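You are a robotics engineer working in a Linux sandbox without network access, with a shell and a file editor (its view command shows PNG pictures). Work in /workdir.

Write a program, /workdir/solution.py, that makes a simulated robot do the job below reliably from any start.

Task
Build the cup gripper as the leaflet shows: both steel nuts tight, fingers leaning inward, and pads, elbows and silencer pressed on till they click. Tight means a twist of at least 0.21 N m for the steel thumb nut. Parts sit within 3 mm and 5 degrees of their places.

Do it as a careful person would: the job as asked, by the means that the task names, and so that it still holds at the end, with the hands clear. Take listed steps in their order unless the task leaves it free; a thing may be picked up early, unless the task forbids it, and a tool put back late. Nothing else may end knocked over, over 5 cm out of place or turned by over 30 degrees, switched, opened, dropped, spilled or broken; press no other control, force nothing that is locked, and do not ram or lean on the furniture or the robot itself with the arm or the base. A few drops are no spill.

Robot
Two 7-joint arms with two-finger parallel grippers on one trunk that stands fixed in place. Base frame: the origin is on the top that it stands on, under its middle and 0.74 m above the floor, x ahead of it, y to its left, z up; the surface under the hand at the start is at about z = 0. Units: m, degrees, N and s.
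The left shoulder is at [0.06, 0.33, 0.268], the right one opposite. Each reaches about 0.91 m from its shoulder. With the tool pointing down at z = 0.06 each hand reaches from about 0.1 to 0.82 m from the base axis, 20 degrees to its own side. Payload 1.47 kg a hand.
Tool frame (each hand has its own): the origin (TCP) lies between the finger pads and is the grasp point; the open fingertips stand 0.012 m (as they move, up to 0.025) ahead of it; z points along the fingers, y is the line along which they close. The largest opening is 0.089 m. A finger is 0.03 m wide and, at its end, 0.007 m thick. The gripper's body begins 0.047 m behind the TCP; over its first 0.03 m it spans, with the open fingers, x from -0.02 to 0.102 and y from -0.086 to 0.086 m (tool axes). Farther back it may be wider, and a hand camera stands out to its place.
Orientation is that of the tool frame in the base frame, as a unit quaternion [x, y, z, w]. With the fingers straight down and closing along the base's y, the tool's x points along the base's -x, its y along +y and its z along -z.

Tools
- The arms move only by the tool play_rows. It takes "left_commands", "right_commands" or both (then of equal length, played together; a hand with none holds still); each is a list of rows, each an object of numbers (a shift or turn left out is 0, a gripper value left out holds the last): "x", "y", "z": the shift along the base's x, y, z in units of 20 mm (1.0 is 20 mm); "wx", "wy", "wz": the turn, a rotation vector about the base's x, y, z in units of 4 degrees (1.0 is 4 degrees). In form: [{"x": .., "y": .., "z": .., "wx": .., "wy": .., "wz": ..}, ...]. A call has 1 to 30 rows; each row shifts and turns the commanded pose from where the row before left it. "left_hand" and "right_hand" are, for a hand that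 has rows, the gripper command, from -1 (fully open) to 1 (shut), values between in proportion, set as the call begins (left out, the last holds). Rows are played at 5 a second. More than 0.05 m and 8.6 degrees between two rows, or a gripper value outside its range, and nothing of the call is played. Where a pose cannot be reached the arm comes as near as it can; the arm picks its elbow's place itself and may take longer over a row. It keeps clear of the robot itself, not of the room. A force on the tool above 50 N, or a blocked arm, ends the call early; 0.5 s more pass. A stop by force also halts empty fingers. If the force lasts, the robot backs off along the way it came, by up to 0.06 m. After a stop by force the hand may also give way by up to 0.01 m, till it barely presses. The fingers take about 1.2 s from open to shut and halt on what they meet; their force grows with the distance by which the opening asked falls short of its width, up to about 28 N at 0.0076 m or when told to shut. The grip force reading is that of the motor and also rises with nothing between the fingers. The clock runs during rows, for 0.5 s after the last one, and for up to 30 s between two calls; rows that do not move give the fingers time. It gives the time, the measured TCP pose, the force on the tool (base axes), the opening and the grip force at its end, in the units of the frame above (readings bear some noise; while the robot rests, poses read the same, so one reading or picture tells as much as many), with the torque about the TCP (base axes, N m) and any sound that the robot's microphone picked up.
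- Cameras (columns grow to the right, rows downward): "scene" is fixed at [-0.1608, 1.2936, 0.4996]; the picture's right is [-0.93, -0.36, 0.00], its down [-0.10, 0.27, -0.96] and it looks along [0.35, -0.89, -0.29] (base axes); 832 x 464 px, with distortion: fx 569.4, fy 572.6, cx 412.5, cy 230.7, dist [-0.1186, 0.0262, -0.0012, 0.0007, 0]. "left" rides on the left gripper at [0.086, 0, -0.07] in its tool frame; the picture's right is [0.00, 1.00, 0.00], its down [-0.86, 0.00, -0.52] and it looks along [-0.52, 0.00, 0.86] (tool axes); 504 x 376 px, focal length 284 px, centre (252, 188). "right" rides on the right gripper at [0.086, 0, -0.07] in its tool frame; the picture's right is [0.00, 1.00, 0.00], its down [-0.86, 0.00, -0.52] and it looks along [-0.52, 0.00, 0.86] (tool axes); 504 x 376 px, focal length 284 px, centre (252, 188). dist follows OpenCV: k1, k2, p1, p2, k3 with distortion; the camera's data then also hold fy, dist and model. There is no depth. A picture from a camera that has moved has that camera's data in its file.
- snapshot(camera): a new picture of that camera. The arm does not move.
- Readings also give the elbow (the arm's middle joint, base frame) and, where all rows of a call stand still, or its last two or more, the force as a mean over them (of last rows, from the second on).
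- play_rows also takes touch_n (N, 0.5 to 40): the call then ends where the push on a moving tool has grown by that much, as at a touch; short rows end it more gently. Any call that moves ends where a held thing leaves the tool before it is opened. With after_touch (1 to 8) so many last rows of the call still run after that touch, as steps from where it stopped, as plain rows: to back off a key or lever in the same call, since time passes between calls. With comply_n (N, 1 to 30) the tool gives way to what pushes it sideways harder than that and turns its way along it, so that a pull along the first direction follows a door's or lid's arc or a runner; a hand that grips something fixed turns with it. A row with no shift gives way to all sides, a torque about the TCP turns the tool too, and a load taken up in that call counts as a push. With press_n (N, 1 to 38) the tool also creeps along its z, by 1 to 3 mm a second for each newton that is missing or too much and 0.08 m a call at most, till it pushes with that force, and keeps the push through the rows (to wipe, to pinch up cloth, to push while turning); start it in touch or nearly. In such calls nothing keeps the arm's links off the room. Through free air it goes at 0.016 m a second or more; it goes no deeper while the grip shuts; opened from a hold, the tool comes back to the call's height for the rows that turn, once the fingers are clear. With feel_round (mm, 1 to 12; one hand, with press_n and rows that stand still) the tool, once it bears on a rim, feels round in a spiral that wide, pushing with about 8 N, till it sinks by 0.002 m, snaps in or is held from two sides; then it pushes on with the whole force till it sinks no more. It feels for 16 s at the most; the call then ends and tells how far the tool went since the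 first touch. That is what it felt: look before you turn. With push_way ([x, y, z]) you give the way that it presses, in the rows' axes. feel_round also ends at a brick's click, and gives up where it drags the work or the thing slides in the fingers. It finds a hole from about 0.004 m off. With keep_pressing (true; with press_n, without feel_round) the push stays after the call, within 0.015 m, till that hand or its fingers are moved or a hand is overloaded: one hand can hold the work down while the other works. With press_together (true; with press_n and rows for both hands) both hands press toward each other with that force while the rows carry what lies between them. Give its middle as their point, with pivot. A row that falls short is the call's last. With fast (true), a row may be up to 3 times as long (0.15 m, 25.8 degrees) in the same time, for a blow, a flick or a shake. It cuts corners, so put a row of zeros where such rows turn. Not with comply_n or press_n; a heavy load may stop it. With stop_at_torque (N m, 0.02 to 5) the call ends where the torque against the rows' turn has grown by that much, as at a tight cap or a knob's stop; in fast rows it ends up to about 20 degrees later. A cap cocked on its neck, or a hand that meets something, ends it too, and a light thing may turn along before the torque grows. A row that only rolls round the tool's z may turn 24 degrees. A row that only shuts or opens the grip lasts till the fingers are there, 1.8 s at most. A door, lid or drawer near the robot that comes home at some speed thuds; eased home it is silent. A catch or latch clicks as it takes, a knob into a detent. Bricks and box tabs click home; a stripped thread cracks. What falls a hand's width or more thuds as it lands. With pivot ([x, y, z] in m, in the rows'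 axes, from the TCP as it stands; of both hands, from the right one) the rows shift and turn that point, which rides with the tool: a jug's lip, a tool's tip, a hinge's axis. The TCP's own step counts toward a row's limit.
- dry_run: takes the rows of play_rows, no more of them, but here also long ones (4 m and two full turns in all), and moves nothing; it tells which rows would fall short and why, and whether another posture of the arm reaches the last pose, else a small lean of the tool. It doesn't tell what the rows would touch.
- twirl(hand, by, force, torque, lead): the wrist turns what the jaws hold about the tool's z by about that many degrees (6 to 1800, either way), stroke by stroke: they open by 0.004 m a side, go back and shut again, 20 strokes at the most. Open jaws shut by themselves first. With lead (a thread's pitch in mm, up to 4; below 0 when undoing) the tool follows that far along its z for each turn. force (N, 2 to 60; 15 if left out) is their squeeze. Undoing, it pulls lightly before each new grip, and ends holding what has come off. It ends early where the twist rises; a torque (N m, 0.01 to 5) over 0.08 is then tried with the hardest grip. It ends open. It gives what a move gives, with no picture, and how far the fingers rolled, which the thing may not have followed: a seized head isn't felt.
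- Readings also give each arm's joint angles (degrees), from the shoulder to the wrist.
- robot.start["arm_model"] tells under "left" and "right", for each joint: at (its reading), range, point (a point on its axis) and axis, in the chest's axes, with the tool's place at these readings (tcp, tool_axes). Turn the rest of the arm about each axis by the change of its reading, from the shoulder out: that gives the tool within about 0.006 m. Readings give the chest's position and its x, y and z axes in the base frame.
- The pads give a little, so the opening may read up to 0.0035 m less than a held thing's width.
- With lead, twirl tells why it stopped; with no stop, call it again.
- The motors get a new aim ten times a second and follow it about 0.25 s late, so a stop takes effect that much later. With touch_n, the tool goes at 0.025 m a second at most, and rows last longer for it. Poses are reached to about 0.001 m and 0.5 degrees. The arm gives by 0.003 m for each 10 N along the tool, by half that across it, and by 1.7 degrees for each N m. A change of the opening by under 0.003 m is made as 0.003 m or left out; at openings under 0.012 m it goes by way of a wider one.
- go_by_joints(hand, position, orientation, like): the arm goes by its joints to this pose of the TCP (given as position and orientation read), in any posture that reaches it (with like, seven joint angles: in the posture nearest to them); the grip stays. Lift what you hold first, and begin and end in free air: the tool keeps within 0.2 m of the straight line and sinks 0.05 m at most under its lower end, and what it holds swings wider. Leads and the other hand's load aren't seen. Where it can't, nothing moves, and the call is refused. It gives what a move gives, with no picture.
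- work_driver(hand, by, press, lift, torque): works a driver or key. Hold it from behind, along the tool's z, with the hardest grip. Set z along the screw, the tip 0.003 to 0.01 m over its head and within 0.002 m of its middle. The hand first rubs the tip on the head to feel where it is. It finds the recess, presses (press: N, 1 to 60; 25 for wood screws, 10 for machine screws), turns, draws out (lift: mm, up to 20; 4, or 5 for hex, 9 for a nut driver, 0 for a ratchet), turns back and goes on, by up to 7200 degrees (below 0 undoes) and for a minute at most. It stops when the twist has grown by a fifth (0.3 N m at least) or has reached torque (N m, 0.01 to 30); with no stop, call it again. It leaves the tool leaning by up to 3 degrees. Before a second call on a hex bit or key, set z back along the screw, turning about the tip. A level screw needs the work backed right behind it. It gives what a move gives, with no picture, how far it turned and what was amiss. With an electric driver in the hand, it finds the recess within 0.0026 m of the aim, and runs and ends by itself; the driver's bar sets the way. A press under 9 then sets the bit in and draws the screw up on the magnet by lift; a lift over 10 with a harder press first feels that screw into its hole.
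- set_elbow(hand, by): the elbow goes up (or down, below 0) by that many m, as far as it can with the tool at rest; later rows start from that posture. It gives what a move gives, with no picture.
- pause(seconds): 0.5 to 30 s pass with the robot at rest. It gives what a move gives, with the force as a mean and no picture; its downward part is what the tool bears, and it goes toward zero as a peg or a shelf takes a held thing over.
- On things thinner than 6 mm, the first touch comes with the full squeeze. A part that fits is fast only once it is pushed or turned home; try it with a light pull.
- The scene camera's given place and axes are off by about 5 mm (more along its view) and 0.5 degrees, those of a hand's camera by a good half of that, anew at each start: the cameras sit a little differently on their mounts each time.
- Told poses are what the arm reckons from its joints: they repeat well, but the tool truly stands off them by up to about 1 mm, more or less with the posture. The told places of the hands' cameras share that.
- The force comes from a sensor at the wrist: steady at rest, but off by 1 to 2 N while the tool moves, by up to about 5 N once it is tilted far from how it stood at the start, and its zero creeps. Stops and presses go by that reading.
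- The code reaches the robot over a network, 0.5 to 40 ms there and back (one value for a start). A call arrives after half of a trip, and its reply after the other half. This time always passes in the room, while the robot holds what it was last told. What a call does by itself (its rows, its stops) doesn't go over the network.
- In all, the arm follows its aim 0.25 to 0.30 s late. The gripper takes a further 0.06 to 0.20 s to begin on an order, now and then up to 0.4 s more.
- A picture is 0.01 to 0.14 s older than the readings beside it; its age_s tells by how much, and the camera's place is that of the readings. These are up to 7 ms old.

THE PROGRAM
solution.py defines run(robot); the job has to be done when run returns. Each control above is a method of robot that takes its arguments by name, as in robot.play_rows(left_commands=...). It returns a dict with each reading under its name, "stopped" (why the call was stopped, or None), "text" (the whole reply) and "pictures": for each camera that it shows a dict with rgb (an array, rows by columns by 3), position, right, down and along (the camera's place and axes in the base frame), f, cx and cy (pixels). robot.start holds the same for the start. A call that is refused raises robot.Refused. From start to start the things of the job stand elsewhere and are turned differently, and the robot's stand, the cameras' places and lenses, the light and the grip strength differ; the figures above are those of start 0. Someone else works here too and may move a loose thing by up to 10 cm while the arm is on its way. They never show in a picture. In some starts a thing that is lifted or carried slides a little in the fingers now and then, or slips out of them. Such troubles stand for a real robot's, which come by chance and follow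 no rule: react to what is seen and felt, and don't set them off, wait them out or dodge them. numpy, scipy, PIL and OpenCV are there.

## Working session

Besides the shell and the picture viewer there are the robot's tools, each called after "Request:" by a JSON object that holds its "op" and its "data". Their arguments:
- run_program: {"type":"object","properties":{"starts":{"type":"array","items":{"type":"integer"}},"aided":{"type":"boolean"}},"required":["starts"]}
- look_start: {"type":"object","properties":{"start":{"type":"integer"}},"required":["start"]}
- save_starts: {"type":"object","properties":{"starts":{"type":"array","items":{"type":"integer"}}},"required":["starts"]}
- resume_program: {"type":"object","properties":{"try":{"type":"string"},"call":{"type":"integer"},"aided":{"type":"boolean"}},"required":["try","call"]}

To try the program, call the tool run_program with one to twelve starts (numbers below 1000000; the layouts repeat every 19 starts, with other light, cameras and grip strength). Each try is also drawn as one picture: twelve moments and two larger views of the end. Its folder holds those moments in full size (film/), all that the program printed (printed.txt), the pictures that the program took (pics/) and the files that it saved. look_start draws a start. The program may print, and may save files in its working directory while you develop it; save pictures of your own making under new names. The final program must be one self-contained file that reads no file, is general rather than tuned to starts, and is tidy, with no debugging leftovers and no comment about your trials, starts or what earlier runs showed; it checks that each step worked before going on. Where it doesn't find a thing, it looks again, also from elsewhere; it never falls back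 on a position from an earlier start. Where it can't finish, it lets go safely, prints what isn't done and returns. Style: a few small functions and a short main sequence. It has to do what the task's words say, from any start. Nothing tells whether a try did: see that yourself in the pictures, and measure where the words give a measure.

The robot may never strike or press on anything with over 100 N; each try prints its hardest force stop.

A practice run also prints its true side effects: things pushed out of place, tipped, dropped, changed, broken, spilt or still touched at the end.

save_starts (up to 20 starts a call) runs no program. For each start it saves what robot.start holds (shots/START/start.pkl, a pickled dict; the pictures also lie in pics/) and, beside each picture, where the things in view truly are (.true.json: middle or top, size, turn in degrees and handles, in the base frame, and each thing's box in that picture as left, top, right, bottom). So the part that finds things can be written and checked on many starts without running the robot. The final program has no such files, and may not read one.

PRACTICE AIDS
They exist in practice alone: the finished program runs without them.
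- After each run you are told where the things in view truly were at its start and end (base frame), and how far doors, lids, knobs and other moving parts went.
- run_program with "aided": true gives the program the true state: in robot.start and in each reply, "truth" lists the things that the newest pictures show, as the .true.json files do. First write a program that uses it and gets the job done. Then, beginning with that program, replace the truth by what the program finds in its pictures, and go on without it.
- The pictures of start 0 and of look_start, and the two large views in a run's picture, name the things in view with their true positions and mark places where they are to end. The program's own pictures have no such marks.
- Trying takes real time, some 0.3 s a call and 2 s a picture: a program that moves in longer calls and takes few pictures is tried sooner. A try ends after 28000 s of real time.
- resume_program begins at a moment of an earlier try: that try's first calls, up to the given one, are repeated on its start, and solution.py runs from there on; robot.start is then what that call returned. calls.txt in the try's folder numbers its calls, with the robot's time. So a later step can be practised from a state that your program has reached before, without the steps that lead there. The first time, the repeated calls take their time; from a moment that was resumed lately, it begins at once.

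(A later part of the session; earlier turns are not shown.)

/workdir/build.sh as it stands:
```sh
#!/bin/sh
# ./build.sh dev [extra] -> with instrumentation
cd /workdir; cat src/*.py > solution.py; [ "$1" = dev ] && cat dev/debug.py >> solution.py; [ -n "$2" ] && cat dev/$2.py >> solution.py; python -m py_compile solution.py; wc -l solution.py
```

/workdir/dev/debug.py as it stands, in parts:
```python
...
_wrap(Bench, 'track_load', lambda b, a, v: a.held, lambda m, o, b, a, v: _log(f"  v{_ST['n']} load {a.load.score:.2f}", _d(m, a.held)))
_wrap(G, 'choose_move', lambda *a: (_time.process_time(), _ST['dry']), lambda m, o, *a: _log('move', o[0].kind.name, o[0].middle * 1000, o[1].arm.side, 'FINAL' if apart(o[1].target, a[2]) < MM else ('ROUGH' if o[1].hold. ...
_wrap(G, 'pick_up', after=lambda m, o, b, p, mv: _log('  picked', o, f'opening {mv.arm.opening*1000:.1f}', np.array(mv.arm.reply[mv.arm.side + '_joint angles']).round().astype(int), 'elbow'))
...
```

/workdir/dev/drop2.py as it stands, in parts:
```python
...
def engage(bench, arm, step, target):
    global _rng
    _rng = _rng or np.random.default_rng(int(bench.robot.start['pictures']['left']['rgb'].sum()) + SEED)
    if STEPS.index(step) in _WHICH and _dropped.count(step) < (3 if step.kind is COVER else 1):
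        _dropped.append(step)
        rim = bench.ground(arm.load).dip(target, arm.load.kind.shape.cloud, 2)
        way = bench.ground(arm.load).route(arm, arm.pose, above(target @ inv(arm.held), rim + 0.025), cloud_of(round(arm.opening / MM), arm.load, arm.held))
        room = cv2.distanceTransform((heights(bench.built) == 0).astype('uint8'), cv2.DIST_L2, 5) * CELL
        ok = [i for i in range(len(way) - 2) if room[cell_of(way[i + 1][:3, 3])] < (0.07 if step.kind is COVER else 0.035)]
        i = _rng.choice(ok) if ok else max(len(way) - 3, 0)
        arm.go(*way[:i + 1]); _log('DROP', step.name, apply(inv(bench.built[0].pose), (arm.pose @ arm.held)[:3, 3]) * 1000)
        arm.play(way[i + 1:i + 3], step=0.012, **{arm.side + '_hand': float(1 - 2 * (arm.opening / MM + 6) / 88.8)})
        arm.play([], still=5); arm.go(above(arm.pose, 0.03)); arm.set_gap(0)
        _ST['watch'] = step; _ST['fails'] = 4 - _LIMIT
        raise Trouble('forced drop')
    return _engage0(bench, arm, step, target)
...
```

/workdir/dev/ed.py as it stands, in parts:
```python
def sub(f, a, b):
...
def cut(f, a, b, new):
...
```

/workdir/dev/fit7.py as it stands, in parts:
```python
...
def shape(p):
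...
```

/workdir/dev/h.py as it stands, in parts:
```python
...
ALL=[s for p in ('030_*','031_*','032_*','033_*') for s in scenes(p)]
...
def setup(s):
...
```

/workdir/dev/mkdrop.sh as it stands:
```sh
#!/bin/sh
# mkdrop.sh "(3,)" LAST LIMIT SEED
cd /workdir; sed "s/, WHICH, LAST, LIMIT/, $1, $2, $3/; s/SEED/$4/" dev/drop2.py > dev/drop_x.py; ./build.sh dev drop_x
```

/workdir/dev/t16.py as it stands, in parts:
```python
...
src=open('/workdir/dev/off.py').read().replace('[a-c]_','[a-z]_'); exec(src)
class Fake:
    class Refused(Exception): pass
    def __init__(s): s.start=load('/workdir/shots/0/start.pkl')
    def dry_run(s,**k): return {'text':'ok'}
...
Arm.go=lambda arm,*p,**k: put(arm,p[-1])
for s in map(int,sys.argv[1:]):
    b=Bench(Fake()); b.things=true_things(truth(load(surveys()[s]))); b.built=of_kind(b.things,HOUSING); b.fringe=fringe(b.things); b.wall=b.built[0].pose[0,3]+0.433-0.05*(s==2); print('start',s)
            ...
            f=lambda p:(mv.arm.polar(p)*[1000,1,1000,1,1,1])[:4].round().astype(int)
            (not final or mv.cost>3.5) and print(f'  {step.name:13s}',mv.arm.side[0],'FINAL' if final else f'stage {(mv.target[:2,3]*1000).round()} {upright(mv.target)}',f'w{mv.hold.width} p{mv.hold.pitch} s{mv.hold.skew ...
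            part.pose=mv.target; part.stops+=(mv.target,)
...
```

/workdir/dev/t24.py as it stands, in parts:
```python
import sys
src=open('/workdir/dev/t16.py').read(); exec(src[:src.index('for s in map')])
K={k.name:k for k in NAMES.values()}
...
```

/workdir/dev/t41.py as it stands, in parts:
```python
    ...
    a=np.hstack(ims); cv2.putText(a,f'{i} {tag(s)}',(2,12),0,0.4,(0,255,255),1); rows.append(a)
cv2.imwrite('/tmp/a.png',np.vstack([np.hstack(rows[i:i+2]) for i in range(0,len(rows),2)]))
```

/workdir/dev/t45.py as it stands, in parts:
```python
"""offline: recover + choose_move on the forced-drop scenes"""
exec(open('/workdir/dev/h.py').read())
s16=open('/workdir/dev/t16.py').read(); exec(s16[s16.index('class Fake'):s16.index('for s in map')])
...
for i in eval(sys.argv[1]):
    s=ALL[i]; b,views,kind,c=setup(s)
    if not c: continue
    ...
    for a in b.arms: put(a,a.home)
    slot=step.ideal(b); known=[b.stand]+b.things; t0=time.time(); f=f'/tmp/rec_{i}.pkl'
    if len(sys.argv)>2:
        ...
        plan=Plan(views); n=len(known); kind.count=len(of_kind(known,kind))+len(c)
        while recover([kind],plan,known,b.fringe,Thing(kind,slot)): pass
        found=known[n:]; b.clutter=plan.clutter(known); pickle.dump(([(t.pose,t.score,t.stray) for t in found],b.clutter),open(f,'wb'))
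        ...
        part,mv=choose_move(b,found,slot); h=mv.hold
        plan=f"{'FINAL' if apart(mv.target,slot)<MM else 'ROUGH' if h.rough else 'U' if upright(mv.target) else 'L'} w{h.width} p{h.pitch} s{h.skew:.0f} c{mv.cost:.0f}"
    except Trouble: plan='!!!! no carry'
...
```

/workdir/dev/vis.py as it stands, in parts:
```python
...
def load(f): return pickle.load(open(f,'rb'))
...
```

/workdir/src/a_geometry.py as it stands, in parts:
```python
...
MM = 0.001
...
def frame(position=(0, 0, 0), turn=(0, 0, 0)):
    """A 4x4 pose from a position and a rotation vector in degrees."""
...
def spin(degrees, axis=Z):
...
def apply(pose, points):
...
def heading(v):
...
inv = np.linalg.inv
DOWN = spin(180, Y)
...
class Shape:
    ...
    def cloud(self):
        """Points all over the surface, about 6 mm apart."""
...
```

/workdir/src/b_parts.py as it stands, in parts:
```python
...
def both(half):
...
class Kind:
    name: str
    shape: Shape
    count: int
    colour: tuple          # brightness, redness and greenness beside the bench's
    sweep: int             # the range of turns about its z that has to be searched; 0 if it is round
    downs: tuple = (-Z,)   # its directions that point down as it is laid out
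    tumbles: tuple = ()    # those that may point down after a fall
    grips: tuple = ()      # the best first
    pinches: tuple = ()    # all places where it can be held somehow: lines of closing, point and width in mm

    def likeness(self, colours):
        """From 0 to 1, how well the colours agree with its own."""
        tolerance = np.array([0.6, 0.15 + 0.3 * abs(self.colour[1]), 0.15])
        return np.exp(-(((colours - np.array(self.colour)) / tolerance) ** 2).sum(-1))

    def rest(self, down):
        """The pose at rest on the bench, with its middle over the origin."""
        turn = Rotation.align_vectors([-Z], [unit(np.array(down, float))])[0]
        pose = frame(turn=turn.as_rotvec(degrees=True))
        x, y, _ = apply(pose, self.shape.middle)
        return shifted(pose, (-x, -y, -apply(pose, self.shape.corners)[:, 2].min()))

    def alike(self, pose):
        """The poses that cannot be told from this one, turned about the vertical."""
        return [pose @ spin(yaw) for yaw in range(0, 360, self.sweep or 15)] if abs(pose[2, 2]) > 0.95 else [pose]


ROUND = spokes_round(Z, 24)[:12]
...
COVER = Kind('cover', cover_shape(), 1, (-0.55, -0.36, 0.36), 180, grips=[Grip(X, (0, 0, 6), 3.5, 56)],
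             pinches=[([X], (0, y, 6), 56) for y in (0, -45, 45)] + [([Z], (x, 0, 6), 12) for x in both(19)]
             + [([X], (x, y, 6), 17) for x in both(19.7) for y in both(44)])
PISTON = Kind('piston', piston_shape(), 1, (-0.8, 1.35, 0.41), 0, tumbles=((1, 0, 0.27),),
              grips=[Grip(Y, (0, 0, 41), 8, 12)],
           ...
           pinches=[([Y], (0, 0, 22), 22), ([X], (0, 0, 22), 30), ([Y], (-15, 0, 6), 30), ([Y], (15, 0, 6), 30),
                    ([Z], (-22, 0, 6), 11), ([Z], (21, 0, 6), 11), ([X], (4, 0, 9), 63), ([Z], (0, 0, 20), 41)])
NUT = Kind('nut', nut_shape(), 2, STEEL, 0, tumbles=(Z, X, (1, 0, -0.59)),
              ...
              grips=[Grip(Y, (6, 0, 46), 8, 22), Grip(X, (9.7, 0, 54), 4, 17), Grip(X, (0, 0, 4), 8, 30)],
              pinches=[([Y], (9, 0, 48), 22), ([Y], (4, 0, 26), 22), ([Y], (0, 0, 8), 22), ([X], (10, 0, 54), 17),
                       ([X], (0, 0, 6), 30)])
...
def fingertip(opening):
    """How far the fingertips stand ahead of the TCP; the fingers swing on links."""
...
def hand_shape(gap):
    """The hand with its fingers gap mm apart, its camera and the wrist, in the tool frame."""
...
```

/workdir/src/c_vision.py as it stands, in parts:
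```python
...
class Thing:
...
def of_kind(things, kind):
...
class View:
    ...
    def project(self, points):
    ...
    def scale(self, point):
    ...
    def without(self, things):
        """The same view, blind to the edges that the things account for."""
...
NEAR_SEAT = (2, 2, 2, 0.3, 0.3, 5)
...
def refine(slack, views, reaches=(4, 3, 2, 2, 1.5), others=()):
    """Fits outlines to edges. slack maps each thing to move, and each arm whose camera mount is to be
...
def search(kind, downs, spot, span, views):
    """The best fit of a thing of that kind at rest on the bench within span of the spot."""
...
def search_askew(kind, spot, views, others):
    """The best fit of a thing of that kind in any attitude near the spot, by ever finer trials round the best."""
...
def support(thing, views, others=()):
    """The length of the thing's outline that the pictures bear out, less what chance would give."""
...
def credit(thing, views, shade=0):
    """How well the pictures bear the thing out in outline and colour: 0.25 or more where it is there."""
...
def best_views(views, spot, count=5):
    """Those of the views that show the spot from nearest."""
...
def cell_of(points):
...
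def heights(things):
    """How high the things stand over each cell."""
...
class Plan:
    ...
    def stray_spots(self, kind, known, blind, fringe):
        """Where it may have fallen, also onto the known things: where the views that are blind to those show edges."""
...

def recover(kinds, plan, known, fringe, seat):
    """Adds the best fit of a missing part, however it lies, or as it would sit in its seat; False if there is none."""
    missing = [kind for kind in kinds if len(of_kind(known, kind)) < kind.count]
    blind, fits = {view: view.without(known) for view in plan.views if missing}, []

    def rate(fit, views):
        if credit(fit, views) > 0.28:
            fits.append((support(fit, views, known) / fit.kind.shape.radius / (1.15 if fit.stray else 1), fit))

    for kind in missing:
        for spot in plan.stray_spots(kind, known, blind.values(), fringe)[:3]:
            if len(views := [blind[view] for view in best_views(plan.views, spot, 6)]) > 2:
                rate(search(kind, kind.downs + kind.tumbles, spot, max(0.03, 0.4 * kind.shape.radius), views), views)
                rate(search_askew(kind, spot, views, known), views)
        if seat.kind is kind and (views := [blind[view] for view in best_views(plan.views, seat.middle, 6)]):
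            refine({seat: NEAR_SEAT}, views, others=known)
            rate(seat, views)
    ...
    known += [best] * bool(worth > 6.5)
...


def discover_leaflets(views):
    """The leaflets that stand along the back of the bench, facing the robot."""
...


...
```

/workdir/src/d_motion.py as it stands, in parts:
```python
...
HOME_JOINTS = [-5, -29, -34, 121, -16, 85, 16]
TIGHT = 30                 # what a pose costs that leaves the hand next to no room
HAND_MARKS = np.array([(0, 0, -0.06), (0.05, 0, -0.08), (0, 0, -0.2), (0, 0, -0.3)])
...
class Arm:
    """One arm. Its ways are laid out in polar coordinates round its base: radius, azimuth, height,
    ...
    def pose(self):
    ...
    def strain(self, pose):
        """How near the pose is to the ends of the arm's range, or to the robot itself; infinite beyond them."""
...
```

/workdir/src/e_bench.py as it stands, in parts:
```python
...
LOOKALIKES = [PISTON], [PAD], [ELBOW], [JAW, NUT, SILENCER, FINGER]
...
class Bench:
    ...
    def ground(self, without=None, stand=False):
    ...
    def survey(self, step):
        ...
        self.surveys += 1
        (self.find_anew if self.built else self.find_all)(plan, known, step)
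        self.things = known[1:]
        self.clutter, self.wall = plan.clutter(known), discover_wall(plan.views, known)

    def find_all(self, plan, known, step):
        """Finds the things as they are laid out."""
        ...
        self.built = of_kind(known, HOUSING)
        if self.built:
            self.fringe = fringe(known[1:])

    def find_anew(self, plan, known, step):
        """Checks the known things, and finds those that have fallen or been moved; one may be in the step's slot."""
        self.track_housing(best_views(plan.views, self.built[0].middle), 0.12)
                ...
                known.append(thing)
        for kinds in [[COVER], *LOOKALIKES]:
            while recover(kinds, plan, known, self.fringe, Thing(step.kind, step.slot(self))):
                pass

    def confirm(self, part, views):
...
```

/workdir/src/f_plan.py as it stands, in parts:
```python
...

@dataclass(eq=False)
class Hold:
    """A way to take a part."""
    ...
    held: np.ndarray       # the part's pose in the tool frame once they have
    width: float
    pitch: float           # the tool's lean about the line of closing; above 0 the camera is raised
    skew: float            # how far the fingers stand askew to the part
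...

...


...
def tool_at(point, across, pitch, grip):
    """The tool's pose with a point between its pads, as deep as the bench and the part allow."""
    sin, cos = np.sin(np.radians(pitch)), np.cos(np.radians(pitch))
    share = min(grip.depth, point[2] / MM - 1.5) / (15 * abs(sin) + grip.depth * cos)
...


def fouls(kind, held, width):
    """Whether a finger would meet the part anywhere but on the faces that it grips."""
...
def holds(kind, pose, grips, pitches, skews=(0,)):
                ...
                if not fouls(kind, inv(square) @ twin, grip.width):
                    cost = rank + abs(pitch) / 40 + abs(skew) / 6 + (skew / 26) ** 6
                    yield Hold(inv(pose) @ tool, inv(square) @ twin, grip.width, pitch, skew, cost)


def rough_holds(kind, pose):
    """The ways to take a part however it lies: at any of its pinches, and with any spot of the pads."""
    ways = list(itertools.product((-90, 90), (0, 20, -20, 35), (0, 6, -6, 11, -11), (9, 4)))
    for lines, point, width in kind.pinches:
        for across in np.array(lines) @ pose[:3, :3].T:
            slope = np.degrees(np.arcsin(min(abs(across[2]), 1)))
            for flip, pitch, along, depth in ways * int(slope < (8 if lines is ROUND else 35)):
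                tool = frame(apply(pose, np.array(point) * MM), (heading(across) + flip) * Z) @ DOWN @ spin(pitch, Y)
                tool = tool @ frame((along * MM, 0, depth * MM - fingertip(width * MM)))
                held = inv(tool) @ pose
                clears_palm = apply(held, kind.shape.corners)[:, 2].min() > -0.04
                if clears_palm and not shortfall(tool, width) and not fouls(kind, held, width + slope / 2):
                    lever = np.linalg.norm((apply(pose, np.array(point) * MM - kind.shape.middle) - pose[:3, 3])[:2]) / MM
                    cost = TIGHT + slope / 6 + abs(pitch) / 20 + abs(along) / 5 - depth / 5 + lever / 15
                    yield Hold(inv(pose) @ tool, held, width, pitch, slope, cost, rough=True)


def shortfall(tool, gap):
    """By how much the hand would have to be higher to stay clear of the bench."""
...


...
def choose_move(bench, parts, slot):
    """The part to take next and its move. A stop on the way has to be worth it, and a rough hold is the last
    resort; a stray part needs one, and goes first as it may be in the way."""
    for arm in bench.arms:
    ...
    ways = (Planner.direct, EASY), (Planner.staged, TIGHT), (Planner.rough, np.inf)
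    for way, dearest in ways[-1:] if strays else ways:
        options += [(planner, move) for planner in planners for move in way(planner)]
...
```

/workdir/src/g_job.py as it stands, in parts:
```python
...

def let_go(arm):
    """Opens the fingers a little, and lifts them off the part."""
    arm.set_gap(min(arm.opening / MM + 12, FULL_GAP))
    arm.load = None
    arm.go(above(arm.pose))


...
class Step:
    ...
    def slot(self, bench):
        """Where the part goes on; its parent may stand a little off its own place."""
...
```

```bash
cd /workdir && pkill -f t45.py; export OMP_NUM_THREADS=1 OPENBLAS_NUM_THREADS=1 && python - <<'E'
exec(open('/workdir/dev/ed.py').read())
sub('src/e_bench.py',"""        (self.find_anew if self.built else self.find_all)(plan, known, step)
""","""        if self.built:
            self.find_anew(plan, known, step)
        else:
            self.find_all(plan, known)
""")
sub('src/e_bench.py',"def find_all(self, plan, known, step)","def find_all(self, plan, known)")
sub('src/e_bench.py',"""        for kinds in [[COVER], *LOOKALIKES]:
            while recover(kinds, plan, known, self.fringe, Thing(step.kind, step.slot(self))):
                pass
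""","""        for kind in itertools.chain([COVER], *LOOKALIKES):
            for _ in range(kind.count - len(of_kind(known, kind))):
                known += recover(kind, plan, known, self.fringe, [step.slot(self)] if kind is step.kind else [])
""")
cut('src/c_vision.py',"def recover(","def discover_leaflets",'''def stray_fits(kind, plan, known, fringe, seats):
    """Fits of a part that has gone missing, with their views: in its seats, at rest on the bench, or lying anyhow."""
    blind = {view: view.without(known) for view in plan.views}
    for seat in seats:
        thing = Thing(kind, seat)
        if views := [blind[view] for view in best_views(plan.views, thing.middle, 6)]:
            refine({thing: NEAR_SEAT}, views, others=known)
            yield thing, views
    for spot in plan.stray_spots(kind, known, blind.values(), fringe)[:4]:
        if len(views := [blind[view] for view in best_views(plan.views, spot, 6)]) > 2:
            yield search(kind, kind.downs + kind.tumbles, spot, max(0.03, 0.4 * kind.shape.radius), views), views
            yield search_askew(kind, spot, views, known), views


def recover(kind, plan, known, fringe, seats):
    """The best fit of a missing part, in a list that is empty if none is good; a clear one ends the search."""
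    found, least = [], 6.5
    for fit, views in stray_fits(kind, plan, known, fringe, seats):
        trust, worth = credit(fit, views), support(fit, views, known) / kind.shape.radius / (1.15 if fit.stray else 1)
        if trust > 0.28 and worth > least:
            found, least = [fit], worth
            if trust > 0.42 and worth > 12:
                break
    return found


''')
sub('dev/t45.py',"while recover([kind],plan,known,b.fringe,Thing(kind,slot)): pass","for _ in c: known+=recover(kind,plan,known,b.fringe,[slot])")
E
./build.sh dev; rm -f /tmp/rec_*.pkl
nohup python dev/t45.py "range(0,91,2)" > /tmp/o1 2>&1 &
nohup python dev/t45.py "range(1,91,2)" > /tmp/o2 2>&1 &
sleep 570; sort -n /tmp/o1 /tmp/o2
```

```text
1751 solution.py
0 030:44:21:piston t106 [off 0.9 t105 0.38] ROUGH w30 p0 s0 c32 20s 6s
1 030:46:20:piston t77 [off 0.7 t77 0.57 STRAY] ROUGH w12 p0 s1 c30 19s 3s
2 030:47:20:piston t84 [off 0.4 t77 0.41 STRAY] ROUGH w12 p0 s6 c32 21s 2s
3 030:48:20:piston t79 [off 4.7 t61 0.34 STRAY] ROUGH w12 p0 s1 c30 21s 3s
4 030:49:20:piston t106 [off 1.5 t105 0.43] U w12 p55 s-12 c8 7s 4s
5 030:49:44:jaw t64 [off 1.5 t72 0.43 STRAY] ROUGH w41 p0 s18 c32 77s 3s
6 030:50:20:piston t106 [off 1.2 t105 0.45] ROUGH w48 p20 s15 c34 7s 4s
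7 030:51:20:piston t86 [off 0.7 t83 0.50 STRAY] ROUGH w12 p0 s7 c32 20s 2s
8 031:52:67:cover t0 [off 0.9 t0 0.77] FINAL w56 p0 s0 c0 8s 0s
9 031:53:31:cover t0 [off 1.0 t0 0.78] FINAL w56 p0 s0 c0 4s 0s
10 031:54:34:cover t0 [off 0.8 t0 0.74] FINAL w56 p0 s0 c1 9s 0s
11 031:54:53:cover t0 [off 0.9 t0 0.69] FINAL w56 p0 s0 c3 4s 0s
12 031:54:72:cover t0 [off 0.9 t0 0.64] ROUGH w17 p0 s0 c33 8s 1s
13 031:55:31:cover t0 [off 1.0 t0 0.71] ROUGH w17 p0 s0 c33 4s 1s
14 031:56:32:cover t0 [off 0.6 t0 0.81] FINAL w56 p0 s0 c0 5s 0s
15 031:58:32:cover t0 [off 0.5 t0 0.64] FINAL w56 p0 s0 c0 3s 0s
16 031:59:48:cover t0 [off 1.1 t0 0.78] ROUGH w17 p0 s0 c33 8s 0s
17 031:60:31:cover t0 [off 1.0 t0 0.81] FINAL w56 p0 s0 c0 5s 0s
18 031:60:50:cover t59 [off 1.4 t120 0.69 STRAY] !!!! no carry 34s 0s
19 032:61:24:jaw t90 [off 1.2 t91 0.44 STRAY] ROUGH w41 p0 s1 c29 41s 2s
20 032:61:52:jaw t103 [off 0.3 t104 0.43 STRAY] ROUGH w63 p0 s2 c30 43s 2s
21 032:62:26:jaw t0 [off 0.9 t0 0.48] U w30 p20 s0 c8 12s 1s
22 032:62:68:jaw t103 [off 1.0 t103 0.43] U w30 p55 s12 c14 12s 1s
23 032:64:25:jaw t0 [off 0.6 t1 0.50 STRAY] ROUGH w63 p0 s1 c29 103s 2s
24 032:64:45:jaw t0/t103 [off 0.9 t103 0.43] [off 0.6 t1 0.51 STRAY] ROUGH w63 p0 s1 c29 202s 2s
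25 032:77:44:jaw t103 [off 0.8 t102 0.51 STRAY] ROUGH w63 p0 s1 c29 45s 2s
26 032:78:25:jaw t103 [off 1.0 t103 0.37] L w30 p20 s0 c16 125s 1s
27 032:78:49:jaw t103 [off 0.8 t103 0.34] U w30 p55 s-12 c11 79s 1s
29 032:92:52:jaw t103 [off 0.8 t103 0.47] U w30 p55 s-24 c15 14s 1s
31 032:94:46:jaw t29 [off 1.4 t26 0.48 STRAY] ROUGH w63 p0 s0 c31 51s 2s
```

```bash
cd /workdir && python - <<'E'
exec(open('/workdir/dev/ed.py').read())
cut('src/f_plan.py',"    width: float\n","@dataclass(eq=False)\nclass Move",'''    width: float           # of the part, in mm
    gap: int               # how wide the fingers open for it
    skew: float            # how far the fingers stand askew to the part
    cost: float
    rough: bool = False    # whether it leaves the part's pose in doubt


''')
sub('src/f_plan.py','''                    cost = rank + abs(pitch) / 40 + abs(skew) / 6 + (skew / 26) ** 6
                    yield Hold(inv(pose) @ tool, inv(square) @ twin, grip.width, pitch, skew, cost)''','''                    gap, cost = grip.width + 14 + abs(skew) // 2, rank + abs(pitch) / 40 + abs(skew) / 6 + (skew / 26) ** 6
                    yield Hold(inv(pose) @ tool, inv(square) @ twin, grip.width, gap, skew, cost)''')
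sub('src/f_plan.py','''"""The tool's pose with a point between its pads, as deep as the bench and the part allow."""''','''"""The tool's pose with a point between its pads, as deep as the bench and the part allow.
    It leans by pitch about the line of closing; above 0 the camera is raised."""''')
cut('src/f_plan.py',"def rough_holds","def shortfall",'''def rough_holds(kind, pose):
    """The ways to take a part however it lies: at any of its pinches, and with any spot of the pads."""
    ways = list(itertools.product((-90, 90), (0, 20, -20, 35), (0, 6, -6, 11, -11), (9, 4)))
    for rank, (lines, point, width) in enumerate(kind.pinches):
        for across in np.array(lines) @ pose[:3, :3].T:
            slope = np.degrees(np.arcsin(min(abs(across[2]), 1)))
            for flip, pitch, along, depth in ways if slope < (8 if lines is ROUND else 35) else ():
                tool = frame(apply(pose, np.array(point) * MM), (heading(across) + flip) * Z) @ DOWN @ spin(pitch, Y)
                tool = tool @ frame((along * MM, 0, depth * MM - fingertip(width * MM)))
                held, gap = inv(tool) @ pose, round(width + 8 + slope / 3)
                clears_palm = apply(held, kind.shape.corners)[:, 2].min() > -0.04
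                if clears_palm and not shortfall(tool, width) and not fouls(kind, held, gap - 8):
                    cost = TIGHT + rank / 2 + slope / 6 + abs(pitch) / 20 + abs(along) / 5 - depth / 5
                    yield Hold(inv(pose) @ tool, held, width, gap, slope, cost, rough=True)


''')
sub('src/f_plan.py',"resort; a stray part needs one, and goes first as it may be in the way.","resort. A stray part goes first, as it may be in the way, and by way of a stop, as its pose is not sure.")
sub('src/f_plan.py',"ways[-1:] if strays else ways","ways[1:] if strays else ways")
sub('src/g_job.py',"    let_go(arm)\n\n\n# ------","    part.stray = False\n    let_go(arm)\n\n\n# ------")
cut('src/b_parts.py',"             pinches=[([X], (0, y, 6), 56)","PISTON = Kind",'''             pinches=[([X], (0, y, 6), 56) for y in (0, -45, 45)] + [([X], (x, y, 6), 17) for x in both(19.7) for y in both(44)]
             + [([Z], (x, y, 6), 12) for y in (0, -78, 78) for x in both(19)])
''')
sub('src/b_parts.py',"([Z], (-22, 0, 6), 11), ([Z], (21, 0, 6), 11), ([X], (4, 0, 9), 63), ([Z], (0, 0, 20), 41)])","([Z], (0, 0, 20), 41), ([Z], (-22, 0, 6), 11), ([Z], (21, 0, 6), 11), ([X], (4, 0, 9), 63)])")
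sub('src/b_parts.py',"# all places where it can be held somehow: lines of closing, point and width in mm","# where else it can be held, the best first: lines of closing, point and width in mm")
P="lambda h,pose: round(float(np.degrees(np.arcsin(-(pose@h.tool)[2,0])))*-1)"
sub('dev/debug.py',"pitch {o[1].hold.pitch}","pitch {np.degrees(np.arcsin((o[0].pose @ o[1].hold.tool)[2, 0])):.0f}")
sub('dev/t45.py',"p{h.pitch}","p{np.degrees(np.arcsin((part.pose@h.tool)[2,0])):.0f}")
sub('dev/t16.py',"p{mv.hold.pitch}","p{np.degrees(np.arcsin((part.pose@mv.hold.tool)[2,0])):.0f}")
sub('dev/t24.py',"p{mv.hold.pitch}","p{np.degrees(np.arcsin((part.pose@mv.hold.tool)[2,0])):.0f}")
E
sleep 560; sort -n /tmp/o1 /tmp/o2 | awk '$1>27'
```

```text
28 032:92:27:jaw t103 [off 0.9 t103 0.51] L w30 p0 s0 c14 14s 1s
29 032:92:52:jaw t103 [off 0.8 t103 0.47] U w30 p55 s-24 c15 14s 1s
30 032:94:23:jaw t0 [off 0.7 t0 0.53] FINAL w22 p0 s0 c0 13s 0s
31 032:94:46:jaw t29 [off 1.4 t26 0.48 STRAY] ROUGH w63 p0 s0 c31 51s 2s
32 032:96:24:jaw t0 [off 0.5 t0 0.58] FINAL w22 p0 s0 c0 14s 0s
33 032:96:47:jaw t10 [off 0.5 t10 0.59 STRAY] ROUGH w30 p0 s0 c31 52s 2s
34 033:38:41:nut t0 [off 3.9 t0 0.44] FINAL w30 p0 s0 c0 3s 0s
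35 033:38:73:nut t0/t0 [off 0.9 t0 0.48] [off 1.6 t6 0.56 STRAY] ROUGH w30 p0 s0 c28 18s 2s
36 033:38:97:silencer t90 [off 1.2 t90 0.55] L w20 p-20 s24 c20 5s 3s
37 033:38:123:elbow t91 [off 1.6 t92 0.51 STRAY] !!!! no carry 29s 0s
38 033:38:144:elbow t0/t91 [off 2.5 t93 0.53 STRAY] [off 0.9 t0 0.44] !!!! no carry 35s 0s
39 033:38:163:finger t0 [off 0.6 t0 0.66] FINAL w22 p0 s0 c0 3s 0s
40 033:38:286:pad t89 [off 0.8 t90 0.59] L w22 p0 s0 c9 4s 4s
41 033:44:55:nut t0 [off 2.8 t0 0.47] FINAL w30 p0 s0 c0 3s 0s
42 033:44:87:nut t180/t0 [off 0.5 t180 0.42] [off 1.3 t6 0.50 STRAY] ROUGH w30 p0 s1 c29 55s 2s
43 033:44:107:silencer t90 [off 1.3 t90 0.59] U w20 p55 s-12 c13 5s 3s
44 033:44:132:elbow t0 [off 1.3 t0 0.48] FINAL w16 p0 s0 c3 6s 0s
45 033:44:157:elbow t91 [off 1.3 t90 0.45] ROUGH w16 p0 s4 c33 6s 2s
47 033:44:200:finger t90 [off 1.5 t90 0.49] L w30 p0 s0 c12 13s 1s
48 033:44:225:pad t90 [off 1.1 t90 0.41] L w22 p0 s0 c10 11s 3s
49 033:44:251:pad t90 [off 0.9 t90 0.32] !!!! no carry 22s 3s
50 033:46:37:nut t90 [off 0.8 t90 0.46] L w30 p20 s-24 c22 5s 4s
51 033:46:62:nut t0 [off 0.8 t0 0.49] FINAL w30 p0 s0 c0 5s 0s
52 033:46:86:silencer t0 [off 4.2 t176 0.32 STRAY] ROUGH w20 p0 s2 c29 14s 4s
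53 033:46:152:elbow t86 [off 2.4 t97 0.45 STRAY] ROUGH w16 p-20 s7 c33 27s 2s
54 033:46:171:finger t90 [off 0.1 t90 0.53] L w30 p-20 s0 c16 14s 1s
55 033:46:196:finger t87 [off 0.4 t87 0.62] U w22 p-20 s0 c5 12s 2s
56 033:46:219:pad t47 [off 0.8 t44 0.66 STRAY] ROUGH w22 p0 s4 c34 14s 1s
57 033:47:52:nut t90 [off 0.9 t90 0.42] U w30 p-35 s0 c7 26s 4s
58 033:47:75:nut t180 [off 1.4 t180 0.51] L w30 p-35 s0 c23 6s 4s
59 033:47:95:silencer t90 [off 0.7 t90 0.73] L w20 p0 s24 c19 5s 3s
60 033:47:120:elbow t91 [off 1.1 t88 0.55 STRAY] !!!! no carry 34s 0s
61 033:47:141:elbow t91/t0 [off 0.6 t90 0.55 STRAY] [off 0.7 t0 0.43] !!!! no carry 38s 0s
62 033:47:160:finger t85 [off 2.7 t90 0.51] U w17 p55 s-24 c13 13s 1s
63 033:47:185:finger t0 [off 0.7 t0 0.55] FINAL w22 p0 s0 c1 15s 0s
64 033:47:207:pad t0 [off 1.2 t0 0.58] FINAL w22 p0 s0 c1 5s 0s
65 033:47:230:pad t180 [off 0.8 t180 0.55] L w22 p-35 s0 c22 5s 4s
66 033:48:54:nut t0 [off 1.1 t0 0.41] FINAL w30 p0 s0 c0 27s 0s
67 033:48:76:nut t90 [off 0.3 t90 0.40] L w30 p0 s0 c9 15s 4s
68 033:48:104:silencer t90 [off 0.8 t90 0.59] L w20 p0 s0 c12 5s 3s
69 033:48:129:elbow t41 [off 1.0 t42 0.57 STRAY] ROUGH w16 p35 s7 c34 29s 2s
70 033:48:150:elbow t41/t91 [off 0.7 t90 0.45] [off 3.2 t141 0.50 STRAY] ROUGH w16 p0 s3 c34 58s 2s
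71 033:48:175:finger t109 [off 0.7 t109 0.42] ROUGH w22 p0 s0 c30 114s 3s
72 033:48:270:pad t90 [off 1.0 t90 0.61] L w22 p0 s24 c17 4s 3s
73 033:49:37:nut t180 [off 1.1 t180 0.47] L w30 p-35 s0 c22 5s 4s
74 033:49:132:silencer t90 [off 0.6 t90 0.45] !!!! no carry 4s 3s
75 033:49:152:elbow t91 [off 1.0 t90 0.58] U w25 p55 s-12 c11 7s 2s
76 033:49:176:elbow t91 [off 0.3 t90 0.53] L w28 p0 s12 c18 7s 2s
77 033:49:201:finger t109 [off 1.0 t109 0.57] !!!! no carry 13s 2s
78 033:49:226:finger t87 [off 1.3 t85 0.57 STRAY] ROUGH w22 p0 s1 c63 47s 1s
79 033:49:246:pad t0 [off 1.2 t0 0.60] FINAL w22 p0 s0 c2 5s 0s
80 033:50:32:nut t0 [off 1.7 t9 0.52 STRAY] ROUGH w30 p0 s4 c30 17s 2s
81 033:50:132:silencer t90 [off 0.8 t90 0.57] L w20 p20 s0 c12 5s 3s
82 033:50:163:elbow t91 [off 0.9 t90 0.60] L w25 p35 s0 c15 7s 2s
83 033:50:189:elbow t91 [off 0.5 t90 0.55] L w25 p0 s0 c14 6s 2s
84 033:50:214:finger t109 [off 0.4 t109 0.51] !!!! no carry 86s 2s
85 033:50:309:pad t0 [off 1.1 t0 0.46] FINAL w22 p0 s0 c1 13s 0s
86 033:51:75:nut t0 [off 1.2 t0 0.44] FINAL w30 p0 s0 c0 5s 0s
87 033:51:97:nut t0 [off 1.9 t5 0.56 STRAY] ROUGH w30 p0 s3 c32 16s 3s
88 033:51:117:silencer t90 [off 0.8 t90 0.55] L w20 p0 s0 c12 4s 3s
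89 033:51:162:elbow t0 [off 1.1 t0 0.42] ROUGH w16 p0 s0 c32 28s 2s
90 033:51:258:finger t90 [off 0.8 t90 0.48] ROUGH w17 p0 s0 c31 12s 1s
```

```bash
cd /workdir && export OMP_NUM_THREADS=1 OPENBLAS_NUM_THREADS=1; sed -i 's/^    s=ALL\[i\]; b,views,kind,c=setup(s)$/    s=ALL[i]; b,views,kind,c=setup(s)/' dev/t45.py; L="0,1,2,3,5,6,7,12,18,19,20,23,25,31,33,35,37,42,45,49,52,53,56,60,69,71,74,77,78,80,84,87,89,90"; (python dev/t45.py "[$L][::2]" c > /tmp/p1 2>&1 & python dev/t45.py "[$L][1::2]" c > /tmp/p2 2>&1; wait); sort -n /tmp/p1 /tmp/p2
```

```text
0 030:44:21:piston t106 [off 0.9 t105 0.38] ROUGH w30 p-0 s0 c31 0s 5s
1 030:46:20:piston t77 [off 0.7 t77 0.57 STRAY] ROUGH w12 p-0 s1 c29 0s 4s
2 030:47:20:piston t84 [off 0.4 t77 0.41 STRAY] ROUGH w12 p-0 s6 c31 0s 3s
3 030:48:20:piston t79 [off 4.7 t61 0.34 STRAY] U w12 p20 s0 c8 0s 4s
5 030:49:44:jaw t64 [off 1.5 t72 0.43 STRAY] ROUGH w30 p-0 s1 c33 0s 3s
6 030:50:20:piston t106 [off 1.2 t105 0.45] ROUGH w48 p20 s15 c35 0s 3s
7 030:51:20:piston t86 [off 0.7 t83 0.50 STRAY] ROUGH w12 p-0 s7 c31 0s 3s
12 031:54:72:cover t0 [off 0.9 t0 0.64] ROUGH w17 p-0 s0 c32 0s 1s
18 031:60:50:cover t59 [off 1.4 t120 0.69 STRAY] ROUGH w12 p-0 s30 c42 0s 1s
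19 032:61:24:jaw t90 [off 1.2 t91 0.44 STRAY] L w30 p-0 s0 c12 0s 2s
20 032:61:52:jaw t103 [off 0.3 t104 0.43 STRAY] ROUGH w30 p-0 s2 c32 0s 3s
23 032:64:25:jaw t0 [off 0.6 t1 0.50 STRAY] U w22 p-0 s0 c3 0s 3s
25 032:77:44:jaw t103 [off 0.8 t102 0.51 STRAY] ROUGH w30 p-0 s1 c31 0s 3s
31 032:94:46:jaw t29 [off 1.4 t26 0.48 STRAY] U w30 p20 s0 c8 0s 2s
33 032:96:47:jaw t10 [off 0.5 t10 0.59 STRAY] U w22 p-0 s0 c3 0s 2s
35 033:38:73:nut t0/t0 [off 0.9 t0 0.48] [off 1.6 t6 0.56 STRAY] U w30 p-0 s0 c4 0s 19s
37 033:38:123:elbow t91 [off 1.6 t92 0.51 STRAY] !!!! no carry 0s 2s
42 033:44:87:nut t180/t0 [off 0.5 t180 0.42] [off 1.3 t6 0.50 STRAY] U w30 p-0 s0 c3 0s 17s
45 033:44:157:elbow t91 [off 1.3 t90 0.45] ROUGH w16 p-0 s4 c32 0s 2s
49 033:44:251:pad t90 [off 0.9 t90 0.32] !!!! no carry 0s 3s
52 033:46:86:silencer t0 [off 4.2 t176 0.32 STRAY] L w20 p-35 s0 c21 0s 5s
53 033:46:152:elbow t86 [off 2.4 t97 0.45 STRAY] ROUGH w16 p-20 s7 c33 0s 3s
56 033:46:219:pad t47 [off 0.8 t44 0.66 STRAY] ROUGH w22 p-0 s4 c35 0s 4s
60 033:47:120:elbow t91 [off 1.1 t88 0.55 STRAY] L w28 p55 s-36 c66 0s 2s
69 033:48:129:elbow t41 [off 1.0 t42 0.57 STRAY] U w16 p20 s-12 c12 0s 4s
71 033:48:175:finger t109 [off 0.7 t109 0.42] ROUGH w22 p-0 s0 c29 0s 3s
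74 033:49:132:silencer t90 [off 0.6 t90 0.45] !!!! no carry 0s 3s
77 033:49:201:finger t109 [off 1.0 t109 0.57] !!!! no carry 0s 2s
78 033:49:226:finger t87 [off 1.3 t85 0.57 STRAY] L w22 p20 s-12 c12 0s 1s
80 033:50:32:nut t0 [off 1.7 t9 0.52 STRAY] U w30 p-20 s0 c4 0s 12s
84 033:50:214:finger t109 [off 0.4 t109 0.51] !!!! no carry 0s 2s
87 033:51:97:nut t0 [off 1.9 t5 0.56 STRAY] U w30 p-20 s0 c5 0s 8s
89 033:51:162:elbow t0 [off 1.1 t0 0.42] ROUGH w16 p-0 s0 c32 0s 3s
90 033:51:258:finger t90 [off 0.8 t90 0.48] ROUGH w17 p-0 s0 c31 0s 1s
```

```bash
cd /workdir && export OMP_NUM_THREADS=1 OPENBLAS_NUM_THREADS=1; cat > dev/t46.py <<'E'
exec(open('/workdir/dev/h.py').read())
s16=open('/workdir/dev/t16.py').read(); exec(s16[s16.index('class Fake'):s16.index('for s in map')])
tiles=[]
for i in eval(sys.argv[1]):
    s=ALL[i]; b,views,kind,c=setup(s); b.robot=Fake(); b.arms=[Arm(b.robot,'left'),Arm(b.robot,'right')]
    found,b.clutter=load(f'/tmp/rec_{i}.pkl'); part=Thing(kind,*found[0]); b.things.append(part)
    g=b.ground(part,stand=True); m=np.clip(g.tops/0.13,0,1)**0.5*255
    a=np.dstack([m,m,np.maximum(m,255*(heights([part])>0))]).astype('uint8'); a[...,1]=np.maximum(a[...,1],200*(b.clutter>0)); ij=cell_of(part.middle)
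    a=cv2.resize(a[ij[0]-45:ij[0]+45,ij[1]-45:ij[1]+45],None,fx=4,fy=4,interpolation=cv2.INTER_NEAREST)
    v=best_views(views,part.middle)[0]; u=v.project(part.middle); r=v.scale(part.middle)*0.09
    M=np.array([[r/180,0,u[0]-r],[0,r/180,u[1]-r]]); p=cv2.warpAffine(v.picture['rgb'][:,:,::-1].copy(),M,(360,360),flags=cv2.INTER_CUBIC|cv2.WARP_INVERSE_MAP)
    tiles.append(np.vstack([a,(255*(p/255)**0.6).astype('uint8')]))
    H=list(rough_holds(kind,part.pose)); best=[]
    for h in H:
        t=part.pose@h.tool; cloud=hand_shape(h.gap).cloud; pts=apply(t,cloud); d=g.layers[3][cell_of(pts)]-pts[:,2]+0.05*np.maximum(-cloud[:,2],0)
        best.append((round(d.max()*1000,1),h.width,(cloud[d.argmax()]*1000).round().tolist(),[round(a.strain(t),1) for a in b.arms]))
    print(i,part.middle,len(H),sorted(best)[:3])
cv2.imwrite('/tmp/a.png',np.hstack(tiles))
E
python dev/t46.py "[37,49,77,84]"
```

```text
37 [0.26 0.15 0.02] 190 [(np.float64(22.7), 16, [-5.0, -17.0, 25.0], [inf, np.float64(24.3)]), (np.float64(22.7), 16, [-5.0, -17.0, 25.0], [inf, np.float64(24.5)]), (np.float64(24.5), 16, [-5.0, -17.0, 25.0], [np.float64(13.6), np.float64(8.5)])]
49 [0.3  0.1  0.01] 66 [(np.float64(39.4), 25, [-5.0, -22.0, 24.0], [np.float64(0.7), np.float64(0.1)]), (np.float64(39.4), 25, [0.0, -22.0, 24.0], [np.float64(0.7), np.float64(0.1)]), (np.float64(39.4), 25, [5.0, 22.0, 24.0], [np.float64(0.0), np.float64(0.0)])]
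77 [ 0.25 -0.13  0.01] 148 [(np.float64(2.4), 22, [-13.0, 33.0, -17.0], [np.float64(1.5), np.float64(2.1)]), (np.float64(2.4), 22, [13.0, -33.0, -17.0], [np.float64(0.3), np.float64(0.3)]), (np.float64(7.4), 22, [-13.0, 33.0, -17.0], [np.float64(1.5), np.float64(2.1)])]
84 [0.31 0.11 0.01] 162 [(np.float64(36.0), 22, [-10.0, -16.0, 25.0], [np.float64(0.7), np.float64(0.5)]), (np.float64(36.0), 22, [-5.0, -16.0, 25.0], [np.float64(0.7), np.float64(0.5)]), (np.float64(36.5), 22, [0.0, -16.0, 25.0], [np.float64(0.7), np.float64(0.6)])]
```

View /tmp/a.png

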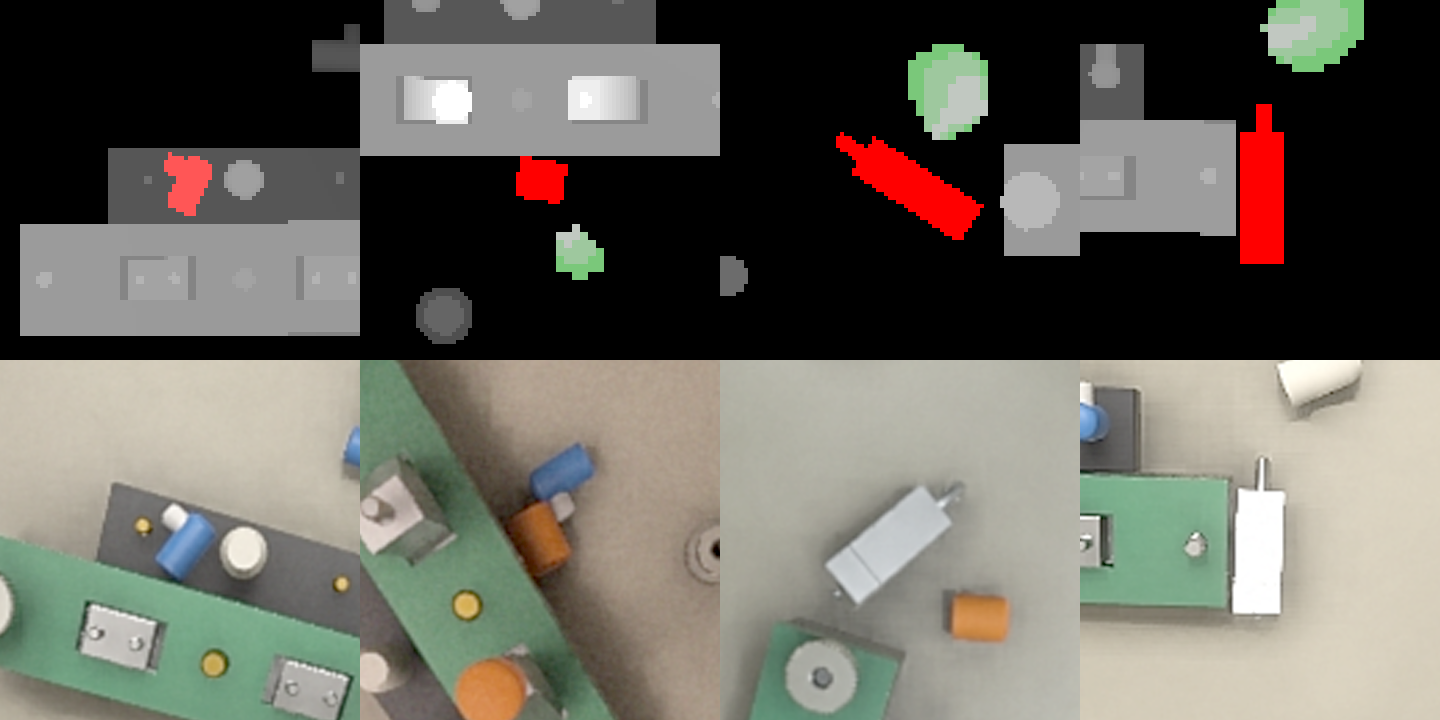

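```bash
cd /workdir && export OMP_NUM_THREADS=1 OPENBLAS_NUM_THREADS=1; python - <<'E'
exec(open('/workdir/dev/ed.py').read())
sub('src/f_plan.py',"(0, 20, -20, 35), (0, 6, -6, 11, -11), (9, 4)))","(0, 10, -10, 20, -20, 35), (0, 6, -6, 11, -11), (9, 4, 2)))")
sub('src/f_plan.py',"abs(along) / 5 - depth / 5","abs(along) / 5 + 8 / depth")
sub('src/b_parts.py',"([Y], (0, 0, 8), 22)","([Y], (0, 0, 5), 22)")
E
L="0,6,18,37,45,49,53,56,60,84,89,90"; (python dev/t45.py "[$L][::2]" c > /tmp/p1 2>&1 & python dev/t45.py "[$L][1::2]" c > /tmp/p2 2>&1; wait); sort -n /tmp/p1 /tmp/p2; dev/plan19.sh
```

```text
0 030:44:21:piston t106 [off 0.9 t105 0.38] ROUGH w30 p-0 s0 c34 0s 4s
6 030:50:20:piston t106 [off 1.2 t105 0.45] ROUGH w48 p-10 s15 c37 0s 4s
18 031:60:50:cover t59 [off 1.4 t120 0.69 STRAY] ROUGH w12 p-0 s30 c45 0s 1s
37 033:38:123:elbow t91 [off 1.6 t92 0.51 STRAY] !!!! no carry 0s 2s
45 033:44:157:elbow t91 [off 1.3 t90 0.45] ROUGH w16 p-0 s4 c35 0s 3s
49 033:44:251:pad t90 [off 0.9 t90 0.32] !!!! no carry 0s 3s
53 033:46:152:elbow t86 [off 2.4 t97 0.45 STRAY] ROUGH w16 p-10 s7 c35 0s 3s
56 033:46:219:pad t47 [off 0.8 t44 0.66 STRAY] ROUGH w22 p-0 s4 c37 0s 4s
60 033:47:120:elbow t91 [off 1.1 t88 0.55 STRAY] L w28 p55 s-36 c66 0s 2s
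84 033:50:214:finger t109 [off 0.4 t109 0.51] !!!! no carry 0s 2s
89 033:51:162:elbow t0 [off 1.1 t0 0.42] ROUGH w16 p-0 s0 c35 0s 3s
90 033:51:258:finger t90 [off 0.8 t90 0.48] ROUGH w17 p-0 s0 c34 0s 2s

22: jaw U5.6 ; nut U9.0 ; silencer U10.1 ; elbow U9.1 ; elbow L15.9 ; elbow U8.8 ;
0: silencer L12.9 ; silencer U8.0 ; elbow L15.3 ; elbow U8.8 ; elbow L19.9 ; elbow U8.8 ; finger U5.2 ; pad U5.5 ;
2: nut U4.3 ; nut U5.8 ; silencer U13.4 ; elbow U16.0 ; elbow L14.9 ; elbow U9.6 ;
20: piston U4.5 ; jaw U6.5 ; silencer U10.2 ; elbow L15.9 ; elbow U8.7 ; elbow L18.4 ; elbow U8.6 ; pad U10.0 ;
23: jaw U4.3 ; jaw U5.5 ; silencer U10.7 ; elbow L14.3 ; elbow U8.9 ; elbow L22.1 ; elbow U9.0 ; pad U6.2 ;
24: nut U4.1 ; silencer U10.5 ; elbow L14.7 ; elbow U8.4 ; elbow L15.3 ; elbow U8.6 ;
25: piston U3.9 ; silencer U13.1 ; elbow L14.5 ; elbow U8.7 ; elbow L19.6 ; elbow U9.3 ;
26: jaw U6.6 ; silencer L17.6 ; silencer U7.0 ; elbow U8.8 ; elbow L13.9 ; elbow U8.6 ; pad U4.8 ;
27: jaw U6.1 ; silencer L12.7 ; silencer U7.4 ; elbow L14.2 ; elbow U8.8 ; elbow L15.0 ; elbow U9.7 ;
28: nut U4.3 ; silencer U10.1 ; elbow L14.3 ; elbow U8.6 ; elbow L18.1 ; elbow U8.6 ; finger U5.4 ; pad U5.0 ;
29: silencer L33.3 ; silencer U7.4 ; elbow L15.0 ; elbow U8.9 ; elbow L18.3 ; elbow U8.8 ; finger U4.4 ; finger U8.2 ;
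30: jaw U7.1 ; jaw U9.6 ; silencer U7.4 ; elbow U12.3 ; elbow L14.7 ; elbow U8.6 ; finger U6.5 ;
31: silencer U7.8 ; elbow U12.0 ; elbow L14.0 ; elbow U8.7 ; finger U4.3 ;
32: jaw U5.2 ; jaw U8.1 ; silencer U7.2 ; elbow U10.1 ; elbow L29.0 ; elbow U9.1 ; finger U17.4 ;
33: silencer L13.9 ; silencer U7.1 ; elbow U9.5 ; elbow L13.9 ; elbow U8.5 ;
34: nut U4.1 ; silencer L11.3 ; silencer U7.2 ; elbow U9.9 ; elbow U13.8 ;
35: piston U5.0 ; jaw U7.2 ; jaw U7.5 ; nut U4.1 ; nut U4.2 ; silencer L25.3 ; silencer U7.1 ; elbow L14.8 ; elbow U9.0 ; elbow L15.5 ; elbow U9.0 ;
36: jaw U5.6 ; silencer L12.3 ; silencer U7.4 ; elbow L14.9 ; elbow U8.7 ; elbow L23.0 ; elbow U9.6 ; pad U12.1 ;
37: jaw U5.1 ; silencer L11.5 ; silencer U7.2 ; elbow L15.0 ; elbow U8.5 ; elbow L19.9 ; elbow U9.1 ;
```

```bash
cd /workdir && export OMP_NUM_THREADS=1 OPENBLAS_NUM_THREADS=1; sed -i 's/^TIGHT = 30 /TIGHT = 60 /' src/d_motion.py; sed -i "s/s{mv.hold.skew} c{mv.cost:.1f}'/s{mv.hold.skew} c{mv.cost:.1f}'+'FALL'*bool(shortfall(mv.target@inv(mv.hold.held),round(mv.hold.width+12))>1.25*MM)/" dev/t16.py; python dev/t46.py "[49,84]"; dev/plan19.sh | grep -c FALL; grep FALL /tmp/a.txt /tmp/b.txt
```

```text
49 [0.3  0.1  0.01] 264 [(np.float64(35.9), 25, [0.0, -16.0, 24.0], [np.float64(0.7), np.float64(0.1)]), (np.float64(35.9), 25, [0.0, 16.0, 24.0], [np.float64(0.0), np.float64(0.0)]), (np.float64(37.8), 25, [-5.0, 16.0, 24.0], [np.float64(0.0), np.float64(0.0)])]
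84 [0.31 0.11 0.01] 430 [(np.float64(30.5), 22, [-5.0, -16.0, 25.0], [np.float64(0.7), np.float64(0.5)]), (np.float64(30.5), 22, [0.0, -16.0, 25.0], [np.float64(0.7), np.float64(0.5)]), (np.float64(31.1), 22, [5.0, -16.0, 25.0], [np.float64(0.7), np.float64(0.6)])]
0
```

```bash
cd /workdir && export OMP_NUM_THREADS=1 OPENBLAS_NUM_THREADS=1; sed -i 's/< (3 if step.kind is COVER else 1)/< (2 if step.kind is COVER else 1)/' dev/drop2.py; dev/mkdrop.sh "(0,1,2,3)" 3 4 11; cp -r src /tmp/src_034
```

```text
1798 solution.py
```

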